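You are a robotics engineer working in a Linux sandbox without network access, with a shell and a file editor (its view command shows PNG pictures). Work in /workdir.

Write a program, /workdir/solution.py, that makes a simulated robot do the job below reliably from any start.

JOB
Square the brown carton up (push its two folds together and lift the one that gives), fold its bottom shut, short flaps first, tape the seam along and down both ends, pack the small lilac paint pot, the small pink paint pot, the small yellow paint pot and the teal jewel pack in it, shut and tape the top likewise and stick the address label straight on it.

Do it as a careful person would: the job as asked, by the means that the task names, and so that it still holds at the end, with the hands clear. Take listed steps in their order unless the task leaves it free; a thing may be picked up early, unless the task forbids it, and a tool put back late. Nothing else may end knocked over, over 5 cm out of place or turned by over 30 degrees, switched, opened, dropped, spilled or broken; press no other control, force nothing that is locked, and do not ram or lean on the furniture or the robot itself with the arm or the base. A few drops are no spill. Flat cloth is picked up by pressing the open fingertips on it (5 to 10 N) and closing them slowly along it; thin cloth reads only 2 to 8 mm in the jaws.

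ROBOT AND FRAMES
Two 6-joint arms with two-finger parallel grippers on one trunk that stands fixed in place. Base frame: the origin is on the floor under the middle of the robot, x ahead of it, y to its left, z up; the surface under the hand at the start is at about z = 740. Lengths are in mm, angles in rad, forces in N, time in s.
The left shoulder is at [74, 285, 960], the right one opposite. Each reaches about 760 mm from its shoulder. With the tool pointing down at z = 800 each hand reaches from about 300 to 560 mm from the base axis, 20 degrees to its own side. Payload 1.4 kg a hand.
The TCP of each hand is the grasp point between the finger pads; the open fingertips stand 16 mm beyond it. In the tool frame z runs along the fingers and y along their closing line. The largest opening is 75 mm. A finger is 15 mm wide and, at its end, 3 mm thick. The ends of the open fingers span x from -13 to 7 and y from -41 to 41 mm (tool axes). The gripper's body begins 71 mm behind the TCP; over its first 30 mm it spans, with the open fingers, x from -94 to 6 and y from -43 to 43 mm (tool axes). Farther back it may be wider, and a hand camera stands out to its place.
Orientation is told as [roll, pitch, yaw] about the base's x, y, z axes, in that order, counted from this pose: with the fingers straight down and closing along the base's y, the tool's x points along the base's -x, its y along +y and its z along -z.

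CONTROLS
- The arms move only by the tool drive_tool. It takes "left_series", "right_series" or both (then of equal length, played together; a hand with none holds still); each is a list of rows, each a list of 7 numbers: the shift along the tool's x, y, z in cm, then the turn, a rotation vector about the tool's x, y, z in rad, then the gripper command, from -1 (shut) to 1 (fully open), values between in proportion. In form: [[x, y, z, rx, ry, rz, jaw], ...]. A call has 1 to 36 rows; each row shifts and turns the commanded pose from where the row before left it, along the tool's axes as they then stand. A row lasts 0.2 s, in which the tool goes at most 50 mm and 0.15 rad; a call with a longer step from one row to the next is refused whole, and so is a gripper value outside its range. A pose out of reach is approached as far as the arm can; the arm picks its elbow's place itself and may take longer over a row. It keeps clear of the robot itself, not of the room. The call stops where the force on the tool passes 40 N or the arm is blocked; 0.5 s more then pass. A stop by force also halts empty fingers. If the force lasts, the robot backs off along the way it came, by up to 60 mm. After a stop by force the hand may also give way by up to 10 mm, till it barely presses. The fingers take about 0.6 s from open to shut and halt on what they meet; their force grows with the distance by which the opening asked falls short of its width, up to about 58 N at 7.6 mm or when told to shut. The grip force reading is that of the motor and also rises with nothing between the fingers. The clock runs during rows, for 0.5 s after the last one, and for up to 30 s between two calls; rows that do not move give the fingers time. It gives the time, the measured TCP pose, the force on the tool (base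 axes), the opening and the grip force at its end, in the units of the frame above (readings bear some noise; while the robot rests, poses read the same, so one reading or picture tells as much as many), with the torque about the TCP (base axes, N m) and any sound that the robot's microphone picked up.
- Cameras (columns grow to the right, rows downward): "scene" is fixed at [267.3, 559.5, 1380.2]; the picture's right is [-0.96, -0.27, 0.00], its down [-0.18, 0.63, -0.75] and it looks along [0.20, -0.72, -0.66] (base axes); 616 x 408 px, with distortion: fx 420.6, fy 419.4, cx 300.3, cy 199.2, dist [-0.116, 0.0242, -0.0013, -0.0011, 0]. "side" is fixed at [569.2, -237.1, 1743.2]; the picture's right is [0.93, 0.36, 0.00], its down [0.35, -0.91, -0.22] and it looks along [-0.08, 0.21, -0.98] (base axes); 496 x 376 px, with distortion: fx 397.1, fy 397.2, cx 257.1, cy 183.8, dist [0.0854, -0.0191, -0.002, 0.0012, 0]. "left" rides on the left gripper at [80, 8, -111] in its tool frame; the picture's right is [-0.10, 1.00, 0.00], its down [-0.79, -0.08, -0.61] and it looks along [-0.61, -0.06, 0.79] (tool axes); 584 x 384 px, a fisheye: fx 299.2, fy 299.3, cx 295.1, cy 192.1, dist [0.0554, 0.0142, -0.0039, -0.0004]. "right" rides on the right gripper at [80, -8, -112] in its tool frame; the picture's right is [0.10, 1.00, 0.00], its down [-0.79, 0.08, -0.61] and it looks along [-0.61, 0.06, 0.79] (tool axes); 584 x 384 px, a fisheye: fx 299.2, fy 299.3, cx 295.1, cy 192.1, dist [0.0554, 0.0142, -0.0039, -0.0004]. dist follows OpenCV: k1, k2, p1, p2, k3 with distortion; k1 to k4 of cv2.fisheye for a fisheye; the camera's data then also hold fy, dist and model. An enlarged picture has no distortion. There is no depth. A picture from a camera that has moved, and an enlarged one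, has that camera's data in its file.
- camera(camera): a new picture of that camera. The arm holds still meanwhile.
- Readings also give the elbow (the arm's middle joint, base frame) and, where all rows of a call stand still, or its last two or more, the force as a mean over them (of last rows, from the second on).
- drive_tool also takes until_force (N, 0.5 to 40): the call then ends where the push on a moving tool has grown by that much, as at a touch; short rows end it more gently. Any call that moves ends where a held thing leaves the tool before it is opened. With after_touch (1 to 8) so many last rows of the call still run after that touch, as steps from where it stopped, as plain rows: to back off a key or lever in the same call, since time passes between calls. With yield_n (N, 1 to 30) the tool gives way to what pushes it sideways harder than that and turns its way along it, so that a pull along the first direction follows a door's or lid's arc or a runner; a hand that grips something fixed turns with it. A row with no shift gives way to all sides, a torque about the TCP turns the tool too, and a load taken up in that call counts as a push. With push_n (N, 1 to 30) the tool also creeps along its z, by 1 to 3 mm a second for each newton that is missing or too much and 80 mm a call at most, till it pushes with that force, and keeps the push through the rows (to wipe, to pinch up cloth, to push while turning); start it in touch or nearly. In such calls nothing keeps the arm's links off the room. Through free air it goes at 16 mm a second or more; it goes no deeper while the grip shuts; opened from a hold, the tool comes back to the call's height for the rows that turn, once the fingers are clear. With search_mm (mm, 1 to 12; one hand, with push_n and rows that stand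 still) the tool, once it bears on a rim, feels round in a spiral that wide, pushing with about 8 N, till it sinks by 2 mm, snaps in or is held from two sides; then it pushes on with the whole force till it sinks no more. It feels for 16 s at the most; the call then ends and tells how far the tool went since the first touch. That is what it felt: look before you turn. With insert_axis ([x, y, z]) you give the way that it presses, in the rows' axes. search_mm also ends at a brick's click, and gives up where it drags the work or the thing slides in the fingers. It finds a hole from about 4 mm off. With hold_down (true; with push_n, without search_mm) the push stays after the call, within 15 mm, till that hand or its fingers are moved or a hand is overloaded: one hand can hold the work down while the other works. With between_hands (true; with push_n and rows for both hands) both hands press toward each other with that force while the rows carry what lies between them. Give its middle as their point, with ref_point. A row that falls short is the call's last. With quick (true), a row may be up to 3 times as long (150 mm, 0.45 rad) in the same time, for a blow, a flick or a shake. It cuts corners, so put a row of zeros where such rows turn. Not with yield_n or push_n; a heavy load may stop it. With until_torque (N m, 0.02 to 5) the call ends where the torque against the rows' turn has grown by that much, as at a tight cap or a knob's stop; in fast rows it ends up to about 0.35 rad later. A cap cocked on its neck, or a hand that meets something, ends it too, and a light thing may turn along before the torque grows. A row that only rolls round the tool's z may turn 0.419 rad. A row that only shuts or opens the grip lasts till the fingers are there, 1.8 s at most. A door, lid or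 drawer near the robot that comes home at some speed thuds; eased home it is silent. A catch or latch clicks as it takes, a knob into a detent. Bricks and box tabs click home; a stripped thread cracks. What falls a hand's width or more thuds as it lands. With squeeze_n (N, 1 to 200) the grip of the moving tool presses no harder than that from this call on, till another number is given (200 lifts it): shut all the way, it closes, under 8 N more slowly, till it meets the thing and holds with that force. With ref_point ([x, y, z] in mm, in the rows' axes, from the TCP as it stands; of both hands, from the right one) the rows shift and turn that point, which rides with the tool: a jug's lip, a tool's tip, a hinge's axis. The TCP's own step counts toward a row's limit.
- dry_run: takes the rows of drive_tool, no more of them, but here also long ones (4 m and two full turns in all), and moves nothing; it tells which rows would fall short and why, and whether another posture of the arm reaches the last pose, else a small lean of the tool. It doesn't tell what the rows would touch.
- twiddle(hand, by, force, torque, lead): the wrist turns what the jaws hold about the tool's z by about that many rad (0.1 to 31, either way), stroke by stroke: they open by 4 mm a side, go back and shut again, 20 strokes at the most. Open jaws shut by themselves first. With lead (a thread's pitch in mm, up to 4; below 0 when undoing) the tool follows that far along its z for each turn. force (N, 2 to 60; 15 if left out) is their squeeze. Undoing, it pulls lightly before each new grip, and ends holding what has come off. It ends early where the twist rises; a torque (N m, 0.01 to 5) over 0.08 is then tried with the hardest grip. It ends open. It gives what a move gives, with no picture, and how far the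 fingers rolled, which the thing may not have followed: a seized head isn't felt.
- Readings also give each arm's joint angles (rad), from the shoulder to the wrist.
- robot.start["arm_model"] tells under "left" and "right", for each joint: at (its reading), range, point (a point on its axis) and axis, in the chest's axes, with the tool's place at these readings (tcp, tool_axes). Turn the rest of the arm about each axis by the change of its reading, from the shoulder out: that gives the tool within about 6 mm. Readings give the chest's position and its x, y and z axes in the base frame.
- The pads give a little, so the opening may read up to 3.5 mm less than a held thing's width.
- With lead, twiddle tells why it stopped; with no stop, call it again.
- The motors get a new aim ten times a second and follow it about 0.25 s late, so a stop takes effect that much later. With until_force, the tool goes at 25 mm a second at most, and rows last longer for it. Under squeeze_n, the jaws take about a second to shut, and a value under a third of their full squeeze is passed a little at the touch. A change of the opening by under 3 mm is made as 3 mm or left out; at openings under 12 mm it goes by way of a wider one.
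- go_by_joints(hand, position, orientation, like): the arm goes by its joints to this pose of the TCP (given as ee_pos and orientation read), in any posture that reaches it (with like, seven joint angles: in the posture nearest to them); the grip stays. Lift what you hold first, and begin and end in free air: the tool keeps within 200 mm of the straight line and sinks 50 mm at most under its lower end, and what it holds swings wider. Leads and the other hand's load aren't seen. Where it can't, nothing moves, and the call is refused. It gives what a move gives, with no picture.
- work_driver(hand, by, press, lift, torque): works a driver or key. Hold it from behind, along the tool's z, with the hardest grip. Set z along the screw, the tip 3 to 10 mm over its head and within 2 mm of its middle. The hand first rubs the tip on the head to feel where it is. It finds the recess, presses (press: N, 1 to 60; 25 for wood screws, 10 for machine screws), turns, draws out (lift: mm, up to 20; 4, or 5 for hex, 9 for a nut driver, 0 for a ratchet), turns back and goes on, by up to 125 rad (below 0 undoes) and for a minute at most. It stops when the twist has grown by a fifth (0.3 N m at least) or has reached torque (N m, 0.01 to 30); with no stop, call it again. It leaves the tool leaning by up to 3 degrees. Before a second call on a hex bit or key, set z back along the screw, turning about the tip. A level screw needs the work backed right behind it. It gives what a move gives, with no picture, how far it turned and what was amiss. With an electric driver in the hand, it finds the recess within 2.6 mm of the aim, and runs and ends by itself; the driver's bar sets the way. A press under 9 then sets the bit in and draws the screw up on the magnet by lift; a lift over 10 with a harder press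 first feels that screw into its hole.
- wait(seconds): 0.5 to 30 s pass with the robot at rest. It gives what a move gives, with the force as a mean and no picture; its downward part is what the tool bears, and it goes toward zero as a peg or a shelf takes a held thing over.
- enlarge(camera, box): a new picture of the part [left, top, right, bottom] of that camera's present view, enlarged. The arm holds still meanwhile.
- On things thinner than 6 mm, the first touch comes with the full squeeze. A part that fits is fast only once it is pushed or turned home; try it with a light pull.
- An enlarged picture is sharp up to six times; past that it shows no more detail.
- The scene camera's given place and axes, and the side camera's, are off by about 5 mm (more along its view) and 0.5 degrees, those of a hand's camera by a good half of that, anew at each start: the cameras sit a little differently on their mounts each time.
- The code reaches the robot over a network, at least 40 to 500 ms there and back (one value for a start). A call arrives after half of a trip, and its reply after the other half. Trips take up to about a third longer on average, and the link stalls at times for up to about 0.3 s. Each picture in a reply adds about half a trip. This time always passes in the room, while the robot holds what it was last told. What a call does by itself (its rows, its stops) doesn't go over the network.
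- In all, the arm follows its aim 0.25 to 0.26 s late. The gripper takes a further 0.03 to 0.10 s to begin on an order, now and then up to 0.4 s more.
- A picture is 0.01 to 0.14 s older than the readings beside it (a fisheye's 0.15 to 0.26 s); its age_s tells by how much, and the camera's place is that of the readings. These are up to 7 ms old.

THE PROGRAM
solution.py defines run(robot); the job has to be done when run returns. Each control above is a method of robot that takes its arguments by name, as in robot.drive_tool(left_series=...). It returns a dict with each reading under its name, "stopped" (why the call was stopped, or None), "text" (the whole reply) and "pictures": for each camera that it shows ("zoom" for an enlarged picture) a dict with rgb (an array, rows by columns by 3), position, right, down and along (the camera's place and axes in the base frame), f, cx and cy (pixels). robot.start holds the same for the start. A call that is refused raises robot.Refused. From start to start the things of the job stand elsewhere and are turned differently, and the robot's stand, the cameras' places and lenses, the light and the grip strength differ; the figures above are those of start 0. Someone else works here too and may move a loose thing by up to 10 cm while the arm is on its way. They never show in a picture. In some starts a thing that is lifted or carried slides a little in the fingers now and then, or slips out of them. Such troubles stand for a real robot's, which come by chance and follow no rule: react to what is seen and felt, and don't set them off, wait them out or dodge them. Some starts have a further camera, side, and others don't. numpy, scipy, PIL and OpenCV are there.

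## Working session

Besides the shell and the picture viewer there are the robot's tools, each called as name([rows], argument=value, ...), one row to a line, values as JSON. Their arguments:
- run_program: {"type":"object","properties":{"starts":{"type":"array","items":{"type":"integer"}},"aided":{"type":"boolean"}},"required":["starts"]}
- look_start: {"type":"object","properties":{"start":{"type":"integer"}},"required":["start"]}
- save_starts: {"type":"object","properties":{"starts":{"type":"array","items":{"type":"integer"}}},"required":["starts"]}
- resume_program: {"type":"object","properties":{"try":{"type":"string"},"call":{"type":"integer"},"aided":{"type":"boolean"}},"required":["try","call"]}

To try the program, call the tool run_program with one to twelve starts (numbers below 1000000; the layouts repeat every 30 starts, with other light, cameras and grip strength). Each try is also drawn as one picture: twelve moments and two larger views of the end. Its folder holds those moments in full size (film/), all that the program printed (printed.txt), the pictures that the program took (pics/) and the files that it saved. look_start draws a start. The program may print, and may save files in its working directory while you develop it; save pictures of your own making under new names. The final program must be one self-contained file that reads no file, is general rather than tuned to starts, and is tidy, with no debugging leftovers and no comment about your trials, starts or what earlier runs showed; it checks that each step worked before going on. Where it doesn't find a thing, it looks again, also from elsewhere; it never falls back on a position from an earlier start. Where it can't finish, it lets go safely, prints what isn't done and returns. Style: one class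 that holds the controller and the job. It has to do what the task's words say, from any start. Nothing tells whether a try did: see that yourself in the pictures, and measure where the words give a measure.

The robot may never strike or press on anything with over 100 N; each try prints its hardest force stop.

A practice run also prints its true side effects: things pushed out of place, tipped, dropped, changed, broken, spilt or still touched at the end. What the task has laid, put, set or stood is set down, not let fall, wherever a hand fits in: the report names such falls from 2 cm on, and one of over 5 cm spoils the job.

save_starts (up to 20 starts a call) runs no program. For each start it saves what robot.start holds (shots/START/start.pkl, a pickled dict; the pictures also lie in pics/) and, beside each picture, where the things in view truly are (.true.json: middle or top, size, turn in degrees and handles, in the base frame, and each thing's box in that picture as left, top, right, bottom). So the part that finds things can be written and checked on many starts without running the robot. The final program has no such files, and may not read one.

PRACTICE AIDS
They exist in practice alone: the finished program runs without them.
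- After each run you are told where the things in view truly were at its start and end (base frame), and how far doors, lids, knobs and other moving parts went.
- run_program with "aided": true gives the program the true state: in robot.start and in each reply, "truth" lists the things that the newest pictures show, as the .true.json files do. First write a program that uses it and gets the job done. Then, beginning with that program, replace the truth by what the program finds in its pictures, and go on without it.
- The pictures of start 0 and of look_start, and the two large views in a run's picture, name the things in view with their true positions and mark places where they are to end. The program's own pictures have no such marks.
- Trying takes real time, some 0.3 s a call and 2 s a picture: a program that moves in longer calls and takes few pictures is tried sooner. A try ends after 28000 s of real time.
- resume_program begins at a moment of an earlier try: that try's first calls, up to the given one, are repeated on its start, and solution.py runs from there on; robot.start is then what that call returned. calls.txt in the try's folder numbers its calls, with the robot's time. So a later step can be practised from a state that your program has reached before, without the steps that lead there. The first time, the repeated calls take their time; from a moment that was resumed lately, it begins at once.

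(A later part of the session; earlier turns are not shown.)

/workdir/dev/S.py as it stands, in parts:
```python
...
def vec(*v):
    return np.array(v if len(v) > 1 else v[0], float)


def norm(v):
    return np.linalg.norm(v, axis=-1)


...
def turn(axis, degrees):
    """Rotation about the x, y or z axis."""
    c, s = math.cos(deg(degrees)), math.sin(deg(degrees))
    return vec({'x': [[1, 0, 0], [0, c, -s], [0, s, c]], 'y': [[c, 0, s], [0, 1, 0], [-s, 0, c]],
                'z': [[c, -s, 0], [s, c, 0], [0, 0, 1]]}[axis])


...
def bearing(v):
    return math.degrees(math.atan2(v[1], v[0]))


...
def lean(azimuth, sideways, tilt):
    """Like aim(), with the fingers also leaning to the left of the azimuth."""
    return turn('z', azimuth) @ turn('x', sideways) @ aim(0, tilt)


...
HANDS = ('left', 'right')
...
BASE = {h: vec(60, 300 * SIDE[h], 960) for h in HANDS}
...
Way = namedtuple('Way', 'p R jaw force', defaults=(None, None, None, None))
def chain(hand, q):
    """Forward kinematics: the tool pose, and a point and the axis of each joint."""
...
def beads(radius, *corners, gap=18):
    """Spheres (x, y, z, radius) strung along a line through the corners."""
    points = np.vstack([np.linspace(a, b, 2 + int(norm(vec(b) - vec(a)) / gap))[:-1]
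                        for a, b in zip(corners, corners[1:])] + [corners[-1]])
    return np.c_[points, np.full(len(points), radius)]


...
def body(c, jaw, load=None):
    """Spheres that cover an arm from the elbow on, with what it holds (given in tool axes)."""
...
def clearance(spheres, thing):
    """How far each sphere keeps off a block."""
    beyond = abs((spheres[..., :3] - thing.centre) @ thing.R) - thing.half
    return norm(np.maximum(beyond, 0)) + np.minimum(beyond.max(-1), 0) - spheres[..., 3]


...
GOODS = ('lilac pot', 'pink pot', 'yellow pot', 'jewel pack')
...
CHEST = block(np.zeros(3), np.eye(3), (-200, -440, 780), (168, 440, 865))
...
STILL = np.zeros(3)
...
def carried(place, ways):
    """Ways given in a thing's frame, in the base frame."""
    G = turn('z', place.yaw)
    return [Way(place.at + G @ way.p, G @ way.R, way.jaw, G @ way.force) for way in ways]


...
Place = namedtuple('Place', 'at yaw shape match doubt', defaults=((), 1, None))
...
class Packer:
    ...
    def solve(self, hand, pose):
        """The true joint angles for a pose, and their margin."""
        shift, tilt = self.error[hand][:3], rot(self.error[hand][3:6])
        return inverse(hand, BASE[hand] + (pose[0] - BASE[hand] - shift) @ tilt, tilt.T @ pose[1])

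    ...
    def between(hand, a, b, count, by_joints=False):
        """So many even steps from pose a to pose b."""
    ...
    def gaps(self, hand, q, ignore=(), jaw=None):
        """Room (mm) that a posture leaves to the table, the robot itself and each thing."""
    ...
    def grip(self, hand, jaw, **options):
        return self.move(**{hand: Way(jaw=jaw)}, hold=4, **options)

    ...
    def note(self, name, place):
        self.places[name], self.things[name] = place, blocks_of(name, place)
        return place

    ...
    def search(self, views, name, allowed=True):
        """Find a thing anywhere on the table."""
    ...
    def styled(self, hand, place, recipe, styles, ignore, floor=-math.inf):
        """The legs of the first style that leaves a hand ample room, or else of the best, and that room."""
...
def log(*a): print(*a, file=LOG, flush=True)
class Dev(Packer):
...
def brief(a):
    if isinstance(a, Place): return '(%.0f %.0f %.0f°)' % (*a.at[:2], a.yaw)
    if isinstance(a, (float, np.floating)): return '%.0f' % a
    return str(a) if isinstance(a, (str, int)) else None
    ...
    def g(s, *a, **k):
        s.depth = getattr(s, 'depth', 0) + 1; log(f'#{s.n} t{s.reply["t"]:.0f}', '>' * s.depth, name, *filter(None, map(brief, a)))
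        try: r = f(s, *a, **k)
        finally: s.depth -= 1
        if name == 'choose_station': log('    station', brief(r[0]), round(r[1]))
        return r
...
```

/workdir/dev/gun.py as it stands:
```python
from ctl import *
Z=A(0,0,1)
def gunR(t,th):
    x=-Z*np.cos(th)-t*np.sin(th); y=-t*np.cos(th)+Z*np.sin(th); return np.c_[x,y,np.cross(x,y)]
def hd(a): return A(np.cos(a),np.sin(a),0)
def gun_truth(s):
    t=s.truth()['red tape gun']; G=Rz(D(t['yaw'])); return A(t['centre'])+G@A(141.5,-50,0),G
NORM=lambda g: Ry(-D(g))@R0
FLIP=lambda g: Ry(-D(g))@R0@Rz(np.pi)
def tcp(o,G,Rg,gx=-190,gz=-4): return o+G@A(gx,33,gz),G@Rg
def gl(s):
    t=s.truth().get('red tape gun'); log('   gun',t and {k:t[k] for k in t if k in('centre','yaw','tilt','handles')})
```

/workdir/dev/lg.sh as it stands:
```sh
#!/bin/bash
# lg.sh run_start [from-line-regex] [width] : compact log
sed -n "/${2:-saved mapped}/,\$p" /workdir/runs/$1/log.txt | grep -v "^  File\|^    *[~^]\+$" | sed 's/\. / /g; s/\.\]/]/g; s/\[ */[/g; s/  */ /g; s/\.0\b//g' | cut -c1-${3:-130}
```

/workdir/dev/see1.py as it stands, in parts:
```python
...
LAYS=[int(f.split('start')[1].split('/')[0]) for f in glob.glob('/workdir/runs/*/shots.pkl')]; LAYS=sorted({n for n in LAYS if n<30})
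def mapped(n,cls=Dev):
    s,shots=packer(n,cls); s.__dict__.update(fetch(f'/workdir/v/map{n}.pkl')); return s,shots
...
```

View /workdir/v/out.png

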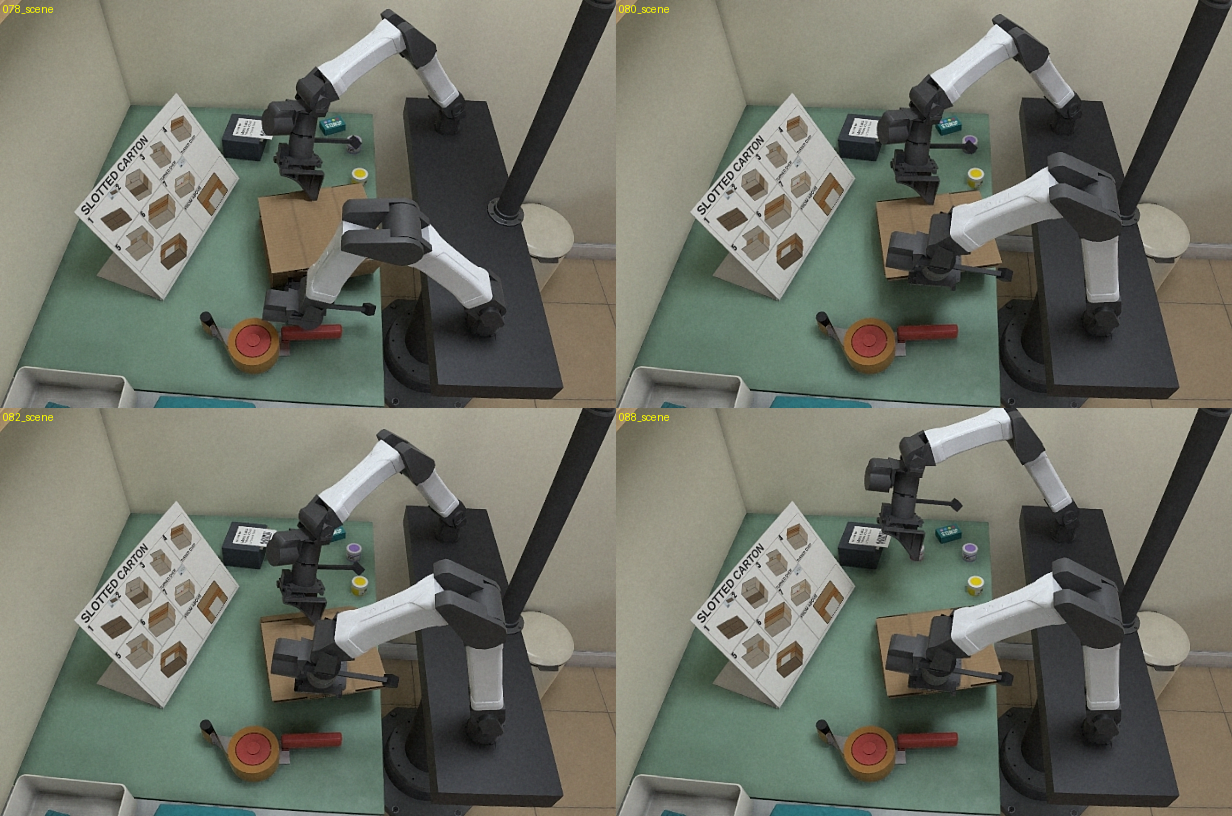

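```bash
cd /workdir; cat dev/box.py; echo ------; cat x/long.py; echo ------; cat x/gunlib.py
```

```text
from gun import *
import itertools
TIP=A(0,0,16)
def boxT(s):
    t=s.truth().get('brown carton inside')
    return (A(t['top']),t['yaw']) if t else None
def bl(s,*a):
    T=s.truth(); o=''
    for n,t in sorted(T.items(),key=lambda x:x[0].split()[::-1]):
        if 'now' in t and abs(t['now'])>1.5 and not(n.endswith('wall') and abs(t['now']-90)<3): o+=' '+''.join(w[0] for w in n.split()[2:]).rstrip('f')+'=%d'%t['now']
    t=T.get('brown carton inside'); c=T.get('brown carton')
    log(f'#{s.n}',*a,'T:',o,t and (t['top'],t['yaw']),c and c.get('tilt'))
def marg(h,poses): return min(ik(h,p[0],p[1])[1] for p in poses)
def scan(h,fn,*ranges,top=6):
    out=sorted(((round(marg(h,fn(*a)),2),a) for a in itertools.product(*ranges)),reverse=True)
    return out[:top]
def dirR(az,tilt,roll=0): return Rz(D(az))@Ry(-D(tilt))@R0@Rz(D(roll))
class Flap:
    """hinge point o, inward unit e, hand orientation R (or fn of angle), tool contact c"""
    def __init__(f,h,o,e,R,r=63,c=A(-3,0,16),off=2): f.h,f.o,f.e,f.R,f.r,f.c,f.off=h,o,e,R,r,c,off
    def tip(f,a,F=0,d=0,r=None):
        R=f.R(a) if callable(f.R) else f.R; a=D(a); u=f.e*np.sin(a)+Z*np.cos(a); n=f.e*np.cos(a)-Z*np.sin(a)
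        return f.o+u*(r or f.r)-n*(f.off+d)-R@f.c,R,0,n*F
    def where(f,s):
        p,R=s.meas(f.h); v=p+R@f.c-f.o; a=np.arctan2(v@f.e,v[2]); n=f.e*np.cos(a)-Z*np.sin(a)
        return A(np.degrees(a),np.hypot(v@f.e,v[2]),v@np.cross(Z,f.e),-s.F(f.h)@n)
def fold(s,fl,a,end,F=2,n=30,da=6,fmax=16,every=2):
    for i in range(n):
        s.move(**{f.h:f.tip(a+da,F) for f in fl},step=10)
        w=[f.where(s) for f in fl]
        if i%every==0: bl(s,F,*w)
        b=np.mean([x[0] for x in w]); F=round(float(np.clip(F+(a+da-b)*.25,0,fmax)),1); a=b
        if a>end or F>=fmax: break
    return a,F
CORN=A([(-4,-2.5,16),(-4,2.5,16),(7,-2.5,16),(7,2.5,16)])
def support(R,n):
    d=CORN@(R.T@n); w=np.exp((d-d.max())/1.); return R@(w@CORN/w.sum())
def touch(P,R,n,F=0,d=0): return P-n*d-support(R,n),R,0,n*F
class Flap:
    def __init__(f,h,o,e,R,r=60): f.h,f.o,f.e,f.R,f.r=h,o,e,R,r
    def un(f,a): a=D(a); return f.e*np.sin(a)+Z*np.cos(a),f.e*np.cos(a)-Z*np.sin(a)
    def tip(f,a,F=0,d=0,r=None):
        u,n=f.un(a); return touch(f.o+u*(r or f.r),f.R(a) if callable(f.R) else f.R,n,F,d+2)
    def where(f,s):
        p,R=s.meas(f.h); a=45
        for _ in range(3):
            n=f.un(a)[1]; v=p+support(R,n)+2*n-f.o; a=np.degrees(np.arctan2(v@f.e,v[2]))
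        return A(a,np.hypot(v@f.e,v[2]),v@np.cross(Z,f.e),-s.F(f.h)@n)
def lack(s,h):
    """force at the tip that would bring the hand from where it is to its goal"""
    q=ik(h,*s.meas(h))[0]; e=ik(h,*s.goal[h])[0]-q; J=jac(h,q); J=J[:3]+np.cross(J[3:].T,s.meas(h)[1]@TIP/1000).T
    w=1/(FRIC*KP)
    return np.linalg.lstsq(J.T*w[:,None],KP*e*w,rcond=None)[0]
def fold(s,fl,angs,F0,gain=.7,cap=18,every=1,rad=0):
    X={f.h:np.zeros(2) for f in fl}; S={f.h:0 for f in fl}
    for i,a in enumerate(angs):
        W={}
        for f in fl:
            u,n=f.un(a); W[f.h]=(*f.tip(a)[:3],n*min(cap,F0(a)+X[f.h][0])+u*(X[f.h][1]-rad*min(a/15,1))+np.cross(u,n)*S[f.h])
        s.move(**W,step=10); o=[]
        for f in fl:
            u,n=f.un(a); d=lack(s,f.h); X[f.h]=np.clip(X[f.h]+gain*A(d@n,d@u),-8,8); S[f.h]=np.clip(S[f.h]+gain*d@np.cross(u,n),-3,3); o+=[f.where(s),X[f.h]]
        if i%every==0: bl(s,a,*o)
def trial(opts):
    f='/workdir/dev/counter'; n=int(open(f).read()) if os.path.exists(f) else 0
    if 'mock' not in os.getcwd(): open(f,'w').write(str(n+1))
    log('trial',opts[n%len(opts)]); return opts[n%len(opts)]
------
def edge(c,psi,h,a,along,az,N=7.5,lift=0,z=917,reach=13):
    e=heading(psi-90*SIDE[h]); u=e*np.sin(deg(a))+UP*np.cos(deg(a)); n=e*np.cos(deg(a))-UP*np.sin(deg(a))
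    P=vec(c[0],c[1],z)-e*77+u*76-n*1.7*min(a/30,1)+heading(psi)*along
    R=aim(az,np.interp(a,[0,50,90],[92,86,78])); 
    return Way(P+lift*UP-R@vec(7,0,16-reach),R,0,np.zeros(3) if lift else n*N*min(1,(a+3)/8)-u*np.interp(a,[0,20,70],[11,9,0]))
def run(robot):
    s=resume(robot,n=117); s.look('side'); s.bl(); c,psi=vec(411,21,0),39
    AZ={'left':-55,'right':92}; AL={'left':15,'right':-15}
    W=lambda a,**k:{h:edge(c,psi,h,a,AL[h],AZ[h],**k) for h in HANDS}
    log([marg(h,[W(a)[h] for a in range(0,91,10)]) for h in HANDS])
    log(s.goal)
    s.swing_to(**{h:[w._replace(p=w.p+heading(psi+90*SIDE[h])*d+dz*UP,R=aim(AZ[h],t)) for d,dz,t in ((55,-30,65),(50,35,88))] for h,w in W(0,lift=10).items()})
    s.swing_to(**W(0,lift=45)); s.move(**W(0,lift=8),hold=1); s.settle(*HANDS); s.report(*HANDS); zoom(s,'scene',vec(411,21,950),110); s.bl(); s.save('over edges')
    s.move(**{h:w._replace(force=-11*UP) for h,w in W(0).items()},hold=1); s.report(*HANDS); zoom(s,'scene',vec(411,21,950),110)
    for a in (8,16,26,38,50,62,76,90):
        s.move(**W(a),step=8); s.report(*HANDS); s.bl(a)
        if a in(26,62,90): zoom(s,'scene',vec(411,21,950),110); s.bl(a)
    s.save('long shut')
MOCKPOSE={'left':Way(vec(355,90,975),aim(-51,50)),'right':Way(vec(465,-48,975),aim(100,50))}
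------
GRIP=vec(-190,33,-4); FLIP=aim(0,0,180)
def gun_axes(travel,lean):
    t=heading(travel); x=-UP*np.cos(deg(lean))-t*np.sin(deg(lean)); z=np.cross(UP,t); return np.c_[x,np.cross(z,x),z]
def gunT(s):
    t=s.T['red tape gun']; G=turn('z',t['yaw']); return vec(t['centre'])+G@vec(141.5,-50,0),G
def gl(s):
    t=s.fresh.get('red tape gun'); log('   gun',t and {k:t[k] for k in t if k in('centre','yaw','tilt','handles')})
def up(w,d): return w._replace(p=w.p+d*UP)
def bar(c,psi,along,az=94,tilt=82,over=22,z=918.7,N=0,lift=0):
    R=aim(az,tilt); P=vec(c[0],c[1],z+lift)+heading(psi)*along+heading(az)*over
    return Way(P-R@vec(7,0,16),R,0,-N*UP)
def roller(P,psi,lean,F=(0,0,0)):
    G=gun_axes(psi,lean); return Way(P+G@GRIP,G@FLIP,0,vec(F))
def inhand(s):
    t=s.fresh.get('red tape gun')
    if t: p,R=s.pose('left'); log('   in hand: centre',(vec(t['centre'])-p)@R,'(48.5 -17 -4) handle',(vec(t['handles'][0])-p)@R,'(-45 0 -4)')
def barway(c,psi,along,a,az=94,tilt=84,N=None,lift=0,over=13):
    R=aim(az,tilt); k=77-76*np.sin(deg(a))+over
    P=vec(c[0],c[1],918.7+76*np.cos(deg(a))+lift)+heading(psi)*along+heading(az)*k/np.sin(deg(az-psi))
    return Way(P-R@vec(7,0,16),R,0,-UP*(0 if lift else np.interp(a,[47,90],[3,18]) if N is None else N))
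def others(s): log('   other',[(n,{k:v for k,v in t.items() if k not in('name','box')}) for n,t in s.fresh.items() if not re.search('pot|pack|carton|gun|label|shirt',n)])
def tipway(P,az,tilt,F=(0,0,0),roll=0):
    R=aim(az,tilt,roll); return Way(vec(P)-R[:,2]*16,R,0,vec(F))
def clear(h,w,B,skip=0):
    sp=body(chain(h,inverse(h,w[0],w[1])[0]),w.jaw or 0); d=np.min([clearance(sp,b) for b in B],0); loc=(sp[:,:3]-w[0])@w[1]
    d[loc[:,2]>16-skip]=999; k=d.argmin(); return '%.0f@%s'%(d[k],loc[k].round().astype(int).tolist())
def tipR(P,R,F=(0,0,0)): return Way(vec(P)-R[:,2]*16,R,0,vec(F))
def world24(s,gun=None):
    I=np.eye(3); B=lambda x,y,a,sx,sy,h: [block(vec(x,y,TABLE),turn('z',a),(-sx/2,-sy/2,0),(sx/2,sy/2,h))]
    s.things.update(lilac=B(312,-321,0,45,45,38),pink=B(469,-315,0,45,45,38),yellow=B(297,-185,0,45,45,38),pack=B(377,-411,26,70,45,26),feeder=B(615,-314,-96,120,145,75),
      wall=[block(np.zeros(3),I,(0,-900,0),(1500,-555,2000))],card=[block(vec(770,60,0),turn('z',-10),(-130,-200,0),(130,200,1000))])
    if gun: s.things['gun']=B(*gun,307,125,58)
def cartonB(c,psi,h): return [block(vec(c[0],c[1],TABLE),turn('z',psi),(-114,-79,0),(114,79,h))]
def tipgap(s,h,w,B,skip=22):
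    sp=body(chain(h,s.solve(h,w)[0]),w.jaw or 0); return min(clearance(sp[(sp[:,:3]-w[0])@w[1][:,2]<16-skip],b).min() for b in B)
```

```bash
cd /workdir; for f in gun3 gun4 tape1 tape2 tape3; do echo "------ $f"; cat x/$f.py; done
```

```text
------ gun3
exec(open('/workdir/x/gunlib.py').read())
def run(robot):
    s=resume(robot,'047_start24',142); s.verbose=True
    s.look('left'); gl(s); o,G=gunT(s)
    w=Way(o+G@GRIP,G@aim(0,5),55)
    s.swing_to(left=up(w,60)); s.move(left=up(w,40)); s.settle('left');s.report('left'); s.move(left=w,step=10,hold=1); s.settle('left'); s.report('left'); s.grip('left',0)
    s.load['left']=(4.3,vec(-70,0,6)); G2=turn('z',56); w2=Way(vec(295,225,w.p[2]),G2@aim(0,5),0)
    s.move(left=[up(w,20)._replace(jaw=0),up(w2,20)],step=12,swing=.07); s.move(left=up(w2,3),step=6); s.settle('left'); s.load['left']=None; s.move(left=w2,hold=1)
    s.grip('left',55); s.move(left=up(w2,80)._replace(jaw=55),hold=3); s.look('left'); gl(s); o,G=gunT(s)
    w=Way(o+G@GRIP,G@FLIP,55); s.swing_to(left=up(w,80),hold=4); s.look('left'); gl(s); s.move(left=up(w,40),hold=3); s.look('left'); s.settle('left'); s.report('left'); s.look('left'); gl(s); s.save('over flipped')
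    log(s.joints('left')[0]*10,s.bias['left']*1000)
MOCKT={'red tape gun':dict(centre=list(vec(295,225,769)+turn('z',56)@vec(190-141.5,17,0)),yaw=56)}
------ gun4
exec(open('/workdir/x/gunlib.py').read())
def run(robot):
    s=resume(robot,'048_start24',166); s.verbose=True
    o,G=gunT(s); w=Way(o+G@GRIP,G@FLIP,55)
    for d in (25,15,8,0):
        s.move(left=up(w,d),step=5,hold=2)
    s.look('left'); gl(s); zoom(s,'scene',w.p,60)
    s.grip('left',0); s.look('left'); gl(s)
    s.save('flipped grip'); s.load['left']=(4.3,vec(70,0,0)); s.contact['left']=vec(190,33,-4)
    s.move(left=up(w,120)._replace(jaw=0),step=12,hold=3); s.look('left'); gl(s)
    s.swing_to(left=roller(vec(330,150,1040),39,10),hold=4); s.look('left'); gl(s); zoom(s,'scene',vec(330,150,1100),130)
    s.save('gun up')
MOCKT={'red tape gun':dict(centre=list(vec(295,225,769)+turn('z',56)@vec(190-141.5,17,0)),yaw=56)}
------ tape1
exec(open('/workdir/x/gunlib.py').read())
GRIP=vec(-206,33,-6)
def run(robot):
    s=resume(robot,'049_start24',179); s.verbose=True; c,psi=vec(409,24,0),39; t=heading(psi); n=heading(psi+90); s.contact['left']=vec(206,33,-6)
    R=aim(90,60); W=lambda d,z: Way(c-t*92+n*d+UP*z-R[:,2]*16,R,0)
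    s.swing_to(right=W(-130,900)); s.move(right=[W(-100,835),W(-38,835),W(-100,835),W(-160,960)],step=12); s.call('camera',camera='side'); s.bl(); c,psi=boxT(s); c[2]=0; psi=wrap(psi,180); t=heading(psi)
    s.swing_to(left=roller(c-t*170+UP*1000+heading(psi+90)*30,psi,0),right=barway(c,psi,40,47,lift=60))
    s.move(right=barway(c,psi,40,47,lift=20)); s.settle('right')
    s.move(right=[barway(c,psi,40,a) for a in (47,58,68,78,90)],step=8,hold=2); zoom(s,'side',c+UP*917,60); s.bl('bar'); c,psi=boxT(s); c[2]=0; psi=wrap(psi,180); t=heading(psi)
    P=lambda a,z: c+t*a+UP*z
    s.move(left=[roller(P(-150,940),psi,0),roller(P(-140,862),psi,0)],step=20); s.settle('left'); zoom(s,'side',c+UP*917,60); inhand(s); s.c,s.psi=c,psi; s.save('at wall')
    s.move(left=roller(P(-126,862),psi,0,t*4),step=5,hold=3); zoom(s,'side',c+UP*917,60); inhand(s); s.bl()
    s.move(left=roller(P(-126,915),psi,0,t*4),step=5,hold=1); zoom(s,'side',c+UP*917,60); s.bl(); others(s)
    s.move(left=[roller(P(-114-12*np.cos(deg(a)),919+12*np.sin(deg(a))),psi,a/9,(t*np.cos(deg(a))*4-UP*np.sin(deg(a))*6)) for a in (0,30,60,90)],step=4)
    s.move(left=roller(P(-65,931),psi,10,-UP*10),step=5,hold=1); zoom(s,'side',c+UP*917,60); zoom(s,'scene',c+UP*917,90); s.bl(); inhand(s); others(s)
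    s.save('on top')
MOCKT={'brown carton inside':dict(top=[400,35,911],yaw=21)}
------ tape2
exec(open('/workdir/x/gunlib.py').read())
GRIP=vec(-198,33,-7)
def run(robot):
    s=resume(robot,'051_start24',201); s.verbose=True; c,psi=s.c,s.psi; t=heading(psi); s.contact['left']=vec(198,33,-7); Z=np.zeros(3)
    P=lambda a,z: c+t*a+UP*z
    def shot(): zoom(s,'scene',P(40,917),90); s.bl(); inhand(s)
    s.move(left=roller(P(-45,931),psi,10,-UP*12+t*1),step=5)
    g=s.goal['right']; s.move(right=[Way(force=Z),Way(g.p+20*UP),Way(g.p+40*UP-g.R[:,2]*90)],step=15); shot()
    s.move(left=roller(P(95,931),psi,10,-UP*12+t*1),step=8); shot()
    s.swing_to(right=barway(c,psi,-45,90,lift=25)); s.move(right=barway(c,psi,-45,90,N=15),step=8,hold=1); shot(); s.save('at far edge')
    s.move(left=roller(P(105,931),psi,55,-UP*4+t*1),step=8); shot()
    s.move(left=[roller(P(113+12*np.sin(deg(a)),919+12*np.cos(deg(a))),psi,55,(-t*np.sin(deg(a))*3-UP*np.cos(deg(a))*3)) for a in (0,30,60,90)],step=4); shot()
    s.move(left=roller(P(125,862),psi,58,-t*3.5),step=5,hold=1); shot(); s.save('down the end')
    for th in (45,35,25):
        s.move(left=roller(P(125+max(0,(40-th)*.45),862),psi,th,-t*3.5),step=5,hold=1); shot()
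    s.save('leaned')
------ tape3
exec(open('/workdir/x/gunlib.py').read())
GRIP=vec(-198,33,-7)
def run(robot):
    s=resume(robot,'052_start24',221); s.verbose=True; c,psi=s.c,s.psi; t=heading(psi); Z=np.zeros(3)
    P=lambda a,z: c+t*a+UP*z
    s.move(left=[roller(P(135,862),psi,30),roller(P(160,875),psi,35),roller(P(150,960),psi,25)],step=10)
    s.swing_to(left=roller(vec(400,300,900),60,10))
    g=s.goal['right']; s.move(right=[Way(force=Z),Way(g.p+20*UP),Way(g.p+60*UP-g.R[:,2]*120)],step=15); zoom(s,'scene',P(40,900),90); s.bl(); zoom(s,'side',P(0,900),60); s.save('taped')
    for w in (peek(s,'right',P(-112,900),200,65,25),):
        log(w.p,marg('right',[w])); s.swing_to(right=[up(s.goal['right'],60),w],hold=5); s.look('right')
    zoom(s,'scene',vec(700,200,870),130)
```

```bash
cd /workdir; for f in flip3 lab1 lab2; do echo "------ $f"; cat x/$f.py; done; ls runs/05[1-3]_start24/pics | tail -30 | tr '\n' ' '
```

```text
------ flip3
exec(open('/workdir/x/gunlib.py').read())
def run(robot):
    s=resume(robot,'057_start24',245); s.verbose=True; c,psi=vec(380,37,0),28; t=heading(psi); n=heading(psi+90); B=s.things['carton']
    def W1(h,R,a,z,spin=0,gap=0,N=0): return tipR(c+t*a+UP*z+n*SIDE[h]*(80+gap),rot(n*deg(spin))@R,-n*SIDE[h]*N)
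    A,Z0=-85,826; top=-15; r=220
    path=[(A,Z0,0),(A+15,880,-5),(A+45,935,-15),(top,972,-25),(top,972,10)]+[(top+r*np.sin(deg(f)),740+r*np.cos(deg(f)),10) for f in (10,20,30,38)]+[(top+140,880,10),(top+140,838,10)]
    RR={}
    for h in HANDS:
        sc=lambda o:(lambda R:min(s.ease(h,[W1(h,R,A,Z0+10,0,30)]+[W1(h,R,*p) for p in path],('carton',*HANDS)),2.5*tipgap(s,h,W1(h,R,A,Z0),B)))(lean(psi+o[0],-SIDE[h]*o[1],o[2]))
        o=max(itertools.product((-45,-30,-15,0,15,30),(45,55,65,75),(-15,0,15,30,45)),key=sc); log(h,o,sc(o)); RR[h]=lean(psi+o[0],-SIDE[h]*o[1],o[2])
    W=lambda *a:{h:W1(h,RR[h],*a) for h in HANDS}
    s.move(**W(A,Z0+10,0,30)); s.move(**W(A,Z0,0,12)); s.settle(*HANDS); s.bl(); s.save('beside')
    s.move(**W(A,Z0,0,0,5.5),step=4,hold=2); zoom(s,'scene',c+UP*880,130); s.bl()
    for p in path[1:]:
        s.move(**W(*p,0,5.5),step=8,swing=.05,hold=2); zoom(s,'scene',c+UP*880,130); s.bl(vec(p))
    s.move(**W(*p,25,0),step=8,hold=2); zoom(s,'scene',c+UP*880,130); s.bl()
    s.save('flipped')
------ lab1
exec(open('/workdir/x/gunlib.py').read())
def lab(s): log('   label',[{k:t[k] for k in t if k in('centre','yaw','tilt','size','foot_top_z')} for n,t in s.fresh.items() if 'label' in n])
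def run(robot):
    s=resume(robot,'060_start24',254); s.verbose=True; L=vec(601,-312,815); u=heading(-6); P=L-u*40
    for tilt in (55,65,75):
        for roll in (90,-90): log(tilt,roll,s.ease('right',[tipway(P-u*d,-6,tilt,roll=roll)._replace(jaw=30) for d in (0,40)],('feeder',)))
    tilt,roll=max(itertools.product((65,),(90,-90)),key=lambda o:s.ease('right',[tipway(P-u*d,-6,o[0],roll=o[1])._replace(jaw=30) for d in (0,40)],('feeder',)))
    W=lambda d,z=0,jaw=30,t=tilt: tipway(P+u*d+UP*z,-6,t,roll=roll)._replace(jaw=jaw)
    def shot(): zoom(s,'scene',s.goal['right'].p+u*50,55); lab(s)
    s.travel(right=W(-40,15)); s.move(right=W(-25),step=8); s.settle('right'); shot(); s.move(right=W(0),step=6); s.settle('right'); shot(); s.look('right'); s.save('at label')
    s.grip('right',0); shot()
    for d,z in ((3,20),(8,45),(14,75),(14,120)):
        s.move(right=W(d,z,0),step=5,hold=2); shot()
    s.look('right'); s.save('label up')
------ lab2
exec(open('/workdir/x/gunlib.py').read())
def lab(s): log('   label',[list(t.get(k) for k in('centre','yaw','tilt','foot_top_z')) for n,t in s.fresh.items() if n=='address label'])
def run(robot):
    s=resume(robot,'061_start24',272); s.verbose=True; c,psi=vec(380,37,918.7),28; t=heading(psi); n=heading(psi+90); M=c-n*30
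    W=lambda a,z,jaw=0,tilt=55: tipway(M+t*a+UP*z,psi,tilt,roll=-90)._replace(jaw=jaw)
    log([s.ease('right',[W(a,z)],('carton',)) for a,z in((-10,90),(-40,4))])
    def shot(): zoom(s,'scene',M+UP*20,65); lab(s); s.bl()
    s.travel(right=W(-10,100)); s.settle('right'); shot()
    s.move(right=[W(-10,72),W(-22,52)],step=5,hold=1); shot()
    s.move(right=[W(-33,28),W(-40,6)],step=5,hold=1); shot(); s.save('laid')
    o=max(itertools.product((-90,-70,-50,-30),(35,50,65)),key=lambda o:s.ease('left',[tipway(M+t*a,*o) for a in(0,45)],('carton',))); L=lambda a,z=0,N=0: tipway(M+t*a+UP*(z+2),*o,-N*UP); log(o,s.ease('left',[L(0),L(45)],('carton',)))
    s.travel(left=L(40,40)); s.move(left=[L(40,8),L(40,0,6)],step=6,hold=2); s.move(left=L(5,0,6),step=6,hold=2); shot()
    s.move(right=W(-40,12,14),hold=3); shot(); s.move(right=W(-75,16,14),step=4,hold=1); shot(); s.move(right=W(-120,50,14),step=10); shot()
    s.move(left=L(-45,0,6),step=6,hold=2); shot(); s.move(left=[L(-45),L(-45,60)],step=10); s.travel(left=Way(vec(330,250,1000),aim(-20,20),75)); shot(); zoom(s,'side',M,50); lab(s)
240_zoom.json 240_zoom.png 243_zoom.json 243_zoom.png 246_zoom.json 246_zoom.png 248_zoom.json 248_zoom.png 250_zoom.json 250_zoom.png 252_zoom.json 252_zoom.png 254_zoom.json 254_zoom.png 256_zoom.json 256_zoom.png 258_zoom.json 258_zoom.png  runs/053_start24/pics: 260_zoom.json 260_zoom.png 264_zoom.json 264_zoom.png 265_zoom.json 265_zoom.png 268_right.json 268_right.png 269_zoom.json 269_zoom.png 
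```

View /workdir/runs/052_start24/film.png

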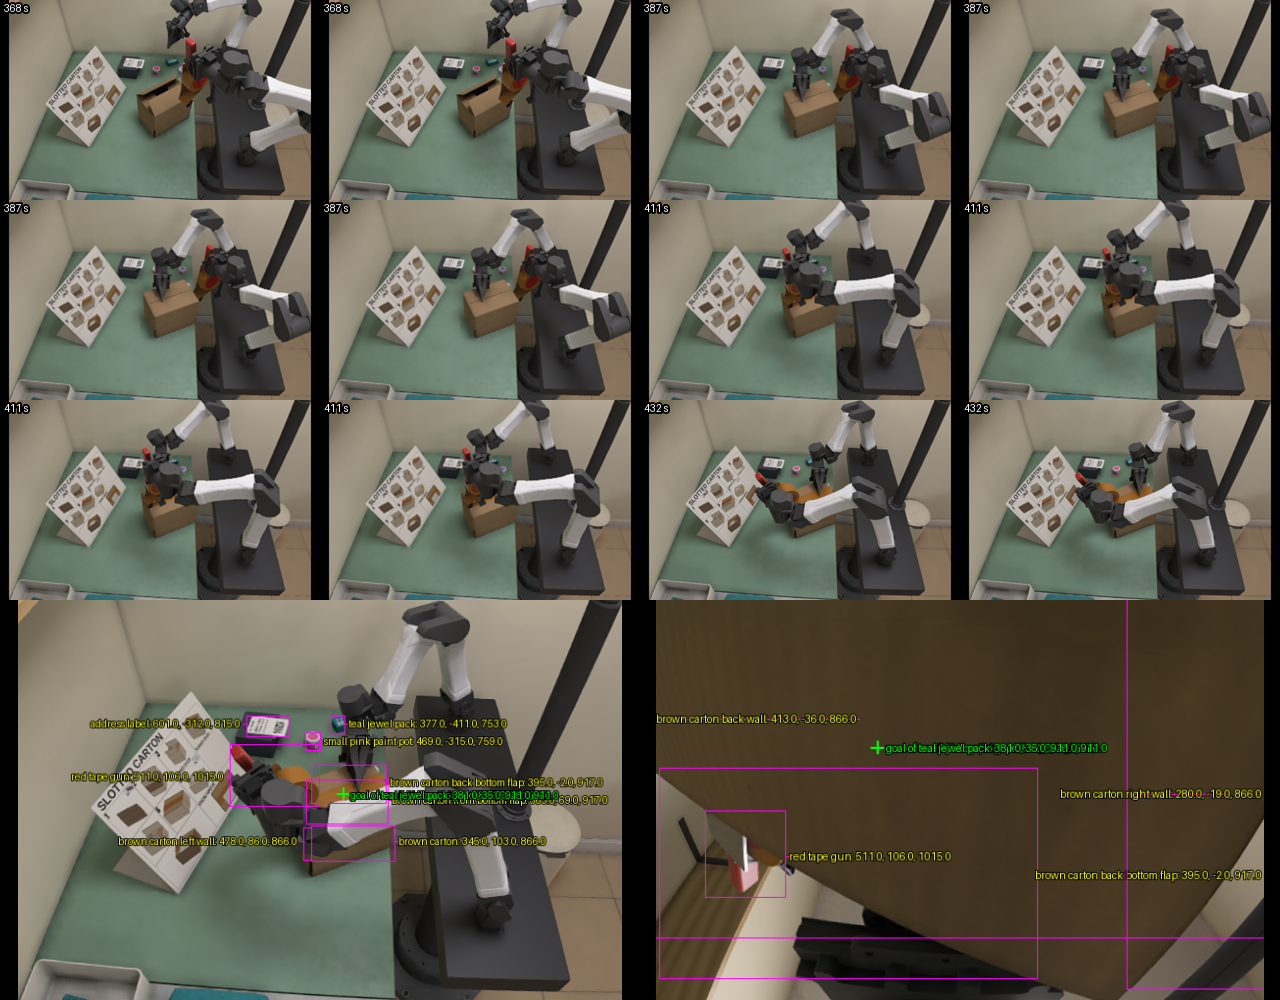

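```bash
cd /workdir; for r in 030 032; do echo "--- $r"; sed -n '/^def run/,$p' runs/${r}_start24/solution.py | cut -c1-260; done; dev/lg.sh 065_start7 | grep -A7 "open_blank" | grep -v " T: " | cut -c1-170 | head -40
```

```text
--- 030
def run(robot):
    s=Ctl(robot); s.load('028_start24',95); Y=Rz(D(10)); o=A(426,32,913); s.verbose=False
    ey=Y[:,1]
    tl=lambda a: np.interp(a,[90,130],[50,15])
    L=Flap('left',o+ey*111.8,-ey,lambda a: dirR(-80,tl(a)),r=60,c=A(-3,0,16)); R=Flap('right',o-ey*111.8,ey,lambda a: dirR(100,tl(a)),r=60,c=A(-3,0,16))
    def go(a,F): s.move(left=L.tip(a,F),right=R.tip(a,F),step=10); bl(s,a,L.where(s),R.where(s))
    def out():
        s.move(left=[L.tip(a) for a in (130,110,90,70,50,30)],right=[R.tip(a) for a in (130,110,90,70,50,30)],step=10); bl(s,'out')
    for a in (105,115,125,135,145,155): go(a,5)
    s.cam('scene'); s.save(); out(); s.call('wait',seconds=20); bl(s)
    s.move(left=[L.tip(a,4) for a in (70,90,110,130,150)],right=[R.tip(a,4) for a in (70,90,110,130,150)],step=10); go(155,5)
    for _ in range(4): s.call('wait',seconds=30); bl(s)
    out(); s.call('wait',seconds=20); bl(s); s.call('wait',seconds=30); bl(s); s.cam('scene'); s.save()
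--- 032
def run(robot):
    s=Ctl(robot); s.load('030_start24',102); Y=Rz(D(10)); o=A(426,32,913); s.verbose=False
    ey=Y[:,1]
    tl=lambda a: np.interp(a,[90,130],[50,15])
    L=Flap('left',o+ey*111.8,-ey,lambda a: dirR(-80,tl(a)),r=60,c=A(-3,0,16)); R=Flap('right',o-ey*111.8,ey,lambda a: dirR(100,tl(a)),r=60,c=A(-3,0,16))
    s.move(left=[L.tip(a) for a in (130,110,90,70,50)],right=[R.tip(a) for a in (130,110,90,70,50)],step=15); bl(s,'out'); s.report(H)
    s.move(left=(o+Y@A(0,150,120),dirR(-80,55)),right=(o+Y@A(0,-150,120),dirR(100,50)))
    c,yaw=boxT(s); Y=Rz(D(yaw+90)); o=A(c[0],c[1],917); ex,ey=Y[:,0],Y[:,1]
    L=Flap('left',o+ex*77-ey*8,-ex,dirR(yaw,55),off=6); R=Flap('right',o-ex*77,ex,dirR(yaw+90,50),c=A(-8,0,16))
    s.move(left=(o+Y@A(105,100,130),dirR(yaw,55)),right=(o+Y@A(-105,-100,130),dirR(40,50)),joint=True)
    s.move(left=(L.tip(0,d=25)[0]+Z*50,L.R),right=(R.tip(0,d=25)[0]+Z*50,R.R),joint=True); bl(s); s.save()
    s.move(left=L.tip(0,d=25),right=R.tip(0,d=25)); s.move(left=L.tip(0),right=R.tip(0),step=10); bl(s)
    a,F=fold(s,[L,R],0,45,F=3); s.cam('scene'); s.save()
    for i in range(10):
        L.o=L.o+ey*5; R.o=R.o-ey*5
        a,F=fold(s,[L,R],a,86,F,n=1)
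        if a>86: break
    s.cam('scene'); s.cam('side'); s.save()
#50 t104 > open_blank 25
#56 saw blank (387 60 95°) [2] m0.91 err [-6.8 4.8] 0.2°
#57 leg 1 l err [-6 -0 -3] F [1 0 3] w0 r err [-4 -2 0] F [-0 -0 3] w0 
#61 leg 2 l err [0 -3 -0] F [-6 10 12] w0 r err [3 0 3] F [-3 -7 3] w0 
#64 leg 3 l err [-1 -2 0] F [2 3 3] w0 r err [2 8 7] F [-5 -8 4] w0 
--
#73 t141 > open_blank 85
#79 saw blank (382 70 94°) [22] m0.90 err [-7.5 2.8] -0.2°
#80 leg 1 l err [-11 1 -5] F [0 2 2] w0 r err [-5 -3 -0] F [1 -1 2] w50 
#84 note: 'stopped in row 8 (left hand): the force on the tool passed its limit at 40 N (the readings are from after the stop); th
#84 leg 2 l err [0 0 0] F [1 -0 -1] w0 r err [0 0 0] F [-0 -0 0] w50 stopped in row 8 (left hand): the force on the tool passed it
```

```bash
cd /workdir; dev/lg.sh 065_start4 | grep -A14 "open_blank" | grep  "leg\|note" | cut -c1-220 | head -20; cat > dev/t.py <<'E'
from see1 import *
for n in LAYS:
    s,_=mapped(n); g=s.places['tape gun']; grip=g.at+turn('z',g.yaw)@vec(-195,33,0); c=s.places['card']
    print(n,'table',brief(s.table),'gun',brief(g),'grip',grip[:2].round(),'r',norm((grip-BASE['left'])[:2]).round(),'off radial',round(g.yaw-bearing(grip-BASE['left'])),'card',brief(c),'label',brief(s.places['label']),len(s.things['room']))
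E
cd v; export OMP_NUM_THREADS=1 OPENBLAS_NUM_THREADS=1; python3 ../dev/t.py
```

```text
#107 leg 1 l err [-8 1 -2] F [0 1 2] w0 r err [-3 -2 3] F [0 -1 1] w0 
#111 leg 2 l err [-1 5 2] F [-8 9 9] w0 r err [-3 4 2] F [5 -3 3] w0 
#114 leg 3 l err [1 4 2] F [-3 6 8] w0 r err [-4 1 4] F [0 -7 4] w0 
#116 leg 4 l err [-2 1 0] F [-1 -0 -1] w0 r err [-2 2 -7] F [-0 -0 -2] w0 
#130 leg 1 l err [-11 0 -3] F [0 1 2] w0 r err [-4 -1 3] F [1 0 0] w51 
#134 leg 2 l err [-7 9 2] F [-15 16 20] w0 r err [-14 8 -5] F [7 -1 1] w51 
#137 leg 3 l err [-1 6 3] F [-8 7 11] w0 r err [-15 9 -3] F [-2 -4 3] w49 
#139 note: None left hand out of reach, approached as far as the arm can: row 6 (row 6: the arm would meet the robot's body; short
#139 leg 4 l err [0 0 0] F [3 -1 -3] w0 r err [0 0 0] F [-1 1 8] w49 ended early
#141 leg 5 r err [-4 -33 -10] F [2 -9 24] w49 
#145 leg 6 r err [-12 -21 -36] F [-7 -3 -2] w49 
0 table (245 -492 0°) gun (617 296 8°) grip [419. 302.] r 359.0 off radial 7 card (763 -109 4°) label (573 -288 -1°) 2
1 table (195 -544 0°) gun (536 259 15°) grip [339. 242.] r 285.0 off radial 26 card (704 -37 12°) label (559 -355 31°) 2
2 table (158 -597 1°) gun (513 178 8°) grip [315. 185.] r 280.0 off radial 32 card (619 -168 14°) label (413 -427 -7°) 2
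3 table (249 -547 0°) gun (646 264 14°) grip [449. 250.] r 392.0 off radial 21 card (773 -50 15°) label (602 -370 32°) 2
4 table (662 -393 45°) gun (389 468 57°) grip [254. 323.] r 195.0 off radial 50 card (779 259 60°) label (765 23 29°) 2
5 table (202 -496 0°) gun (627 297 7°) grip [430. 306.] r 370.0 off radial 6 card (677 73 3°) label (558 -294 7°) 2
6 table (658 -389 45°) gun (394 456 53°) grip [250. 320.] r 191.0 off radial 47 card (700 310 51°) label (730 51 27°) 2
7 table (240 -540 0°) gun (682 244 9°) grip [485. 245.] r 428.0 off radial 17 card (733 42 2°) label (503 -280 6°) 2
8 table (198 -498 0°) gun (587 286 8°) grip [390. 290.] r 330.0 off radial 10 card (724 36 -13°) label (541 -328 -7°) 2
9 table (190 -550 0°) gun (536 242 11°) grip [338. 238.] r 285.0 off radial 24 card (684 -156 1°) label (568 -289 -6°) 2
10 table (297 -544 0°) gun (686 239 10°) grip [488. 238.] r 432.0 off radial 18 card (814 -58 -13°) label (664 -290 1°) 2
11 table (188 -545 -0°) gun (574 245 8°) grip [377. 249.] r 321.0 off radial 18 card (681 38 -14°) label (536 -338 -10°) 2
12 table (656 -395 45°) gun (397 464 54°) grip [255. 327.] r 196.0 off radial 46 card (749 250 56°) label (662 -17 43°) 2
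13 table (246 -498 0°) gun (628 280 7°) grip [430. 288.] r 370.0 off radial 9 card (737 90 -16°) label (601 -278 -3°) 2Traceback (most recent call last):
  File "/workdir/v/../dev/t.py", line 3, in <module>
    s,_=mapped(n); g=s.places['tape gun']; grip=g.at+turn('z',g.yaw)@vec(-195,33,0); c=s.places['card']
                                                                                       ~~~~~~~~^^^^^^^^
KeyError: 'card'
```

```bash
cd /workdir; grep -h "out of reach\|meet the" runs/06*/log.txt | cut -c1-420 | sort | uniq | head -8; cat > dev/t.py <<'E'
from see1 import *
s,_=mapped(4); p=[l for l in open('/workdir/runs/065_start4/log.txt') if l.startswith('#129') or l.startswith('#128')]; print(p[:2])
import re
m=re.search(r'blank \((\d+) (\d+) (\d+)',p[0]); pl=Place(vec(float(m[1]),float(m[2]),0),float(m[3]))
for az in(-90,-110,-70):
  for tilt in (5,20,30):
    w=carried(pl,[Way(vec(170,0,880),lean(az,-25,tilt),0,STILL)])[0]; q,mg=s.solve('left',w); c=chain('left',q); b=body(c,0)
    up=beads(0,c.origins[1],c.origins[2])[:,:3]
    print(az,tilt,w.p.round(),np.degrees(q).round(),round(mg,2),s.gaps('left',q,('blank','right'))[:3].round(),'upper arm',(spatial.distance.cdist(b[:-11,:3],up)-b[:-11,3:]).min().round())
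E
cd v; export OMP_NUM_THREADS=1 OPENBLAS_NUM_THREADS=1; python3 ../dev/t.py
```

```text
#139 note: None left hand out of reach, approached as far as the arm can: row 6 (row 6: the arm would meet the robot's body; short by 9.0 mm and 0.0 rad)
['#129   saw blank (389 128 122°) [20.] m0.89 err [-4.8 -0.9] 0.4°\n', '#129 T:  bw=159 lw=20 rw=20 ([356.0, 105.0, 818.0], -58.0) 0\n']
-90 5 [299. 272. 880.] [-12.  -3. 138.  32.  69.  24.] 0.64 [96. 97. 79.] upper arm 104.0
-90 20 [299. 272. 880.] [ -7. -18. 150.  20.  78.  33.] 0.43 [95. 79. 63.] upper arm 99.0
-90 30 [299. 272. 880.] [ -2. -27. 158.  12.  86.  38.] 0.3 [95. 59. 60.] upper arm 106.0
-110 5 [299. 272. 880.] [-10.   4. 130.  41.  66.   4.] 0.78 [ 96. 109.  84.] upper arm 101.0
-110 20 [299. 272. 880.] [-10. -10. 144.  25.  68.  11.] 0.54 [95. 79. 60.] upper arm 81.0
-110 30 [299. 272. 880.] [ -9. -20. 154.  14.  70.  15.] 0.37 [95. 59. 48.] upper arm 78.0
-70 5 [299. 272. 880.] [-10. -11. 146.  27.  75.  45.] 0.51 [96. 79. 90.] upper arm 128.0
-70 20 [299. 272. 880.] [ -1. -23. 154.  19.  91.  55.] 0.37 [96. 72. 93.] upper arm 137.0
-70 30 [299. 272. 880.] [  8. -28. 158.  16. 104.  62.] 0.29 [96. 63. 89.] upper arm 124.0
```

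```bash
cd /workdir; cat > dev/t.py <<'E'
from see1 import *
s,_=mapped(4); pl=Place(vec(389.,128,0),122.,(20,)); s.note('blank',pl)
for g in GOODS: s.things.pop(g)
stops = [(-90 + d, tilt) for tilt in (5, 20, 30) for d in (0, -20, 20)]
legs,v=s.styled('left',pl,s.squaring,stops,('blank','table',*HANDS)); print(v)
L=legs[4]
for a,b in zip(L,L[1:]):
  for w in s.between('left',a,b,6):
    q,mg=s.solve('left',w); c=chain('left',q); bd=body(c,0); k=clearance(bd,CHEST); print(w[0].round(),np.degrees(q).round(),s.gaps('left',q,('blank','right','table'))[:3].round(),bd[k.argmin()].round())
E
cd v; python3 ../dev/t.py
```

```text
-8.076329666709965
[325. 240. 758.] [-15.  39. 134.   4.  40.   1.] [ -8.  42. 105.] [212. 309. 816.  16.]
[323. 244. 762.] [-16.  38. 134.   5.  40.  -0.] [ -4.  39. 102.] [209. 312. 821.  16.]
[320. 247. 766.] [-17.  37. 135.   7.  40.  -1.] [-0. 37. 99.] [207. 316. 825.  16.]
[318. 251. 770.] [-18.  36. 135.   9.  40.  -3.] [ 4. 35. 96.] [205. 319. 829.  16.]
[316. 254. 774.] [-18.  36. 135.  11.  40.  -4.] [ 8. 33. 93.] [203. 323. 833.  16.]
[314. 258. 779.] [-19.  35. 134.  13.  40.  -5.] [13. 31. 90.] [201. 326. 838.  16.]
[311. 260. 795.] [-18.  28. 135.  17.  44.  -4.] [31. 30. 86.] [200. 324. 861.  16.]
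[309. 263. 812.] [-17.  22. 136.  21.  49.  -2.] [49. 35. 86.] [200. 320. 884.  16.]
[306. 265. 829.] [-15.  17. 135.  26.  53.  -0.] [67. 50. 85.] [199. 317. 907.  16.]
[304. 267. 846.] [-14.  12. 134.  31.  57.   1.] [86. 69. 85.] [199. 313. 929.  16.]
[301. 270. 863.] [-12.   8. 132.  36.  61.   3.] [105.  89.  84.] [198. 308. 950.  16.]
[299. 272. 880.] [-10.   4. 130.  41.  66.   4.] [124. 109.  84.] [198. 304. 972.  16.]
```

```bash
cd /workdir; cat runs/*/log.txt | grep -i "note\|commanded\|out of reach" | sed 's/^#[0-9]* //; s/[0-9.]\+/N/g' | cut -c1-520 | sort | uniq -c | sort -rn | head -16
```

```text
      7 note: None heard: rip
      6 note: None left hand out of reach, approached as far as the arm can: row N (row N: the arm would meet the robot's body; short by N mm and N rad)
      3 note: 'stopped in row N (right hand): the arm was blocked; the commanded pose is now the measured one' the right forearm leant on something, up to N N stopped in row N (right hand): the arm was blocked; the commanded pose is now the measured one
      3 note: 'stopped in row N (right hand): the arm was blocked (forearm on something outside); the commanded pose is now the measured one' the right forearm leant on something, up to N N stopped in row N (right hand): the arm was blocked (forearm on something outside); the commanded pose is now the measured one
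      2 note: None left hand out of reach, approached as far as the arm can: row N (row N: the arm would meet the other arm; short by N mm and N rad)
      2 note: 'stopped in row N (left hand): the force on the tool passed its limit at N N (the readings are from after the stop); the commanded pose is now the measured one' stopped in row N (left hand): the force on the tool passed its limit at N N (the readings are from after the stop); the commanded pose is now the measured one
      1 r at [N   N N] err [N N N] rot [N N N] F [-N -N -N] w N N stopped in row N (right hand): the held thing left the tool; the commanded pose is now the measured one
      1 r at [ N -N  N] err [N N N] rot [N N N] F [-N -N  N] w N N stopped in row N (left hand): the arm was blocked (hand on something outside); the commanded pose is now the measured one
      1 r at [ N -N  N] err [N N N] rot [N N N] F [ N -N -N] w N N stopped in row N (right hand): the arm was blocked; the commanded pose is now the measured one
      1 r at [ N -N  N ] err [N N N] rot [N N N] F [ N -N  N] w N N stopped in row N (left hand): the arm was blocked (hand on something outside); the commanded pose is now the measured one
      1 note: None the right forearm leant on something, up to N N
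      1 note: None heard: snap
      1 note: None heard: rip, rip, rip
      1 note: 'stopped in row N (right hand): the force on the tool passed its limit at N N (the readings are from after the stop); the commanded pose is now the measured one' stopped in row N (right hand): the force on the tool passed its limit at N N (the readings are from after the stop); the commanded pose is now the measured one
      1 l at [N N N] err [N N N] rot [N N N] F [ N   N -N] w N N stopped in row N (left hand): the arm was blocked (hand on something outside); the commanded pose is now the measured one
      1 l at [N  N N] err [N N N] rot [N N N] F [ N  N -N] w N N stopped in row N (left hand): the arm was blocked (hand on something outside); the commanded pose is now the measured one
```

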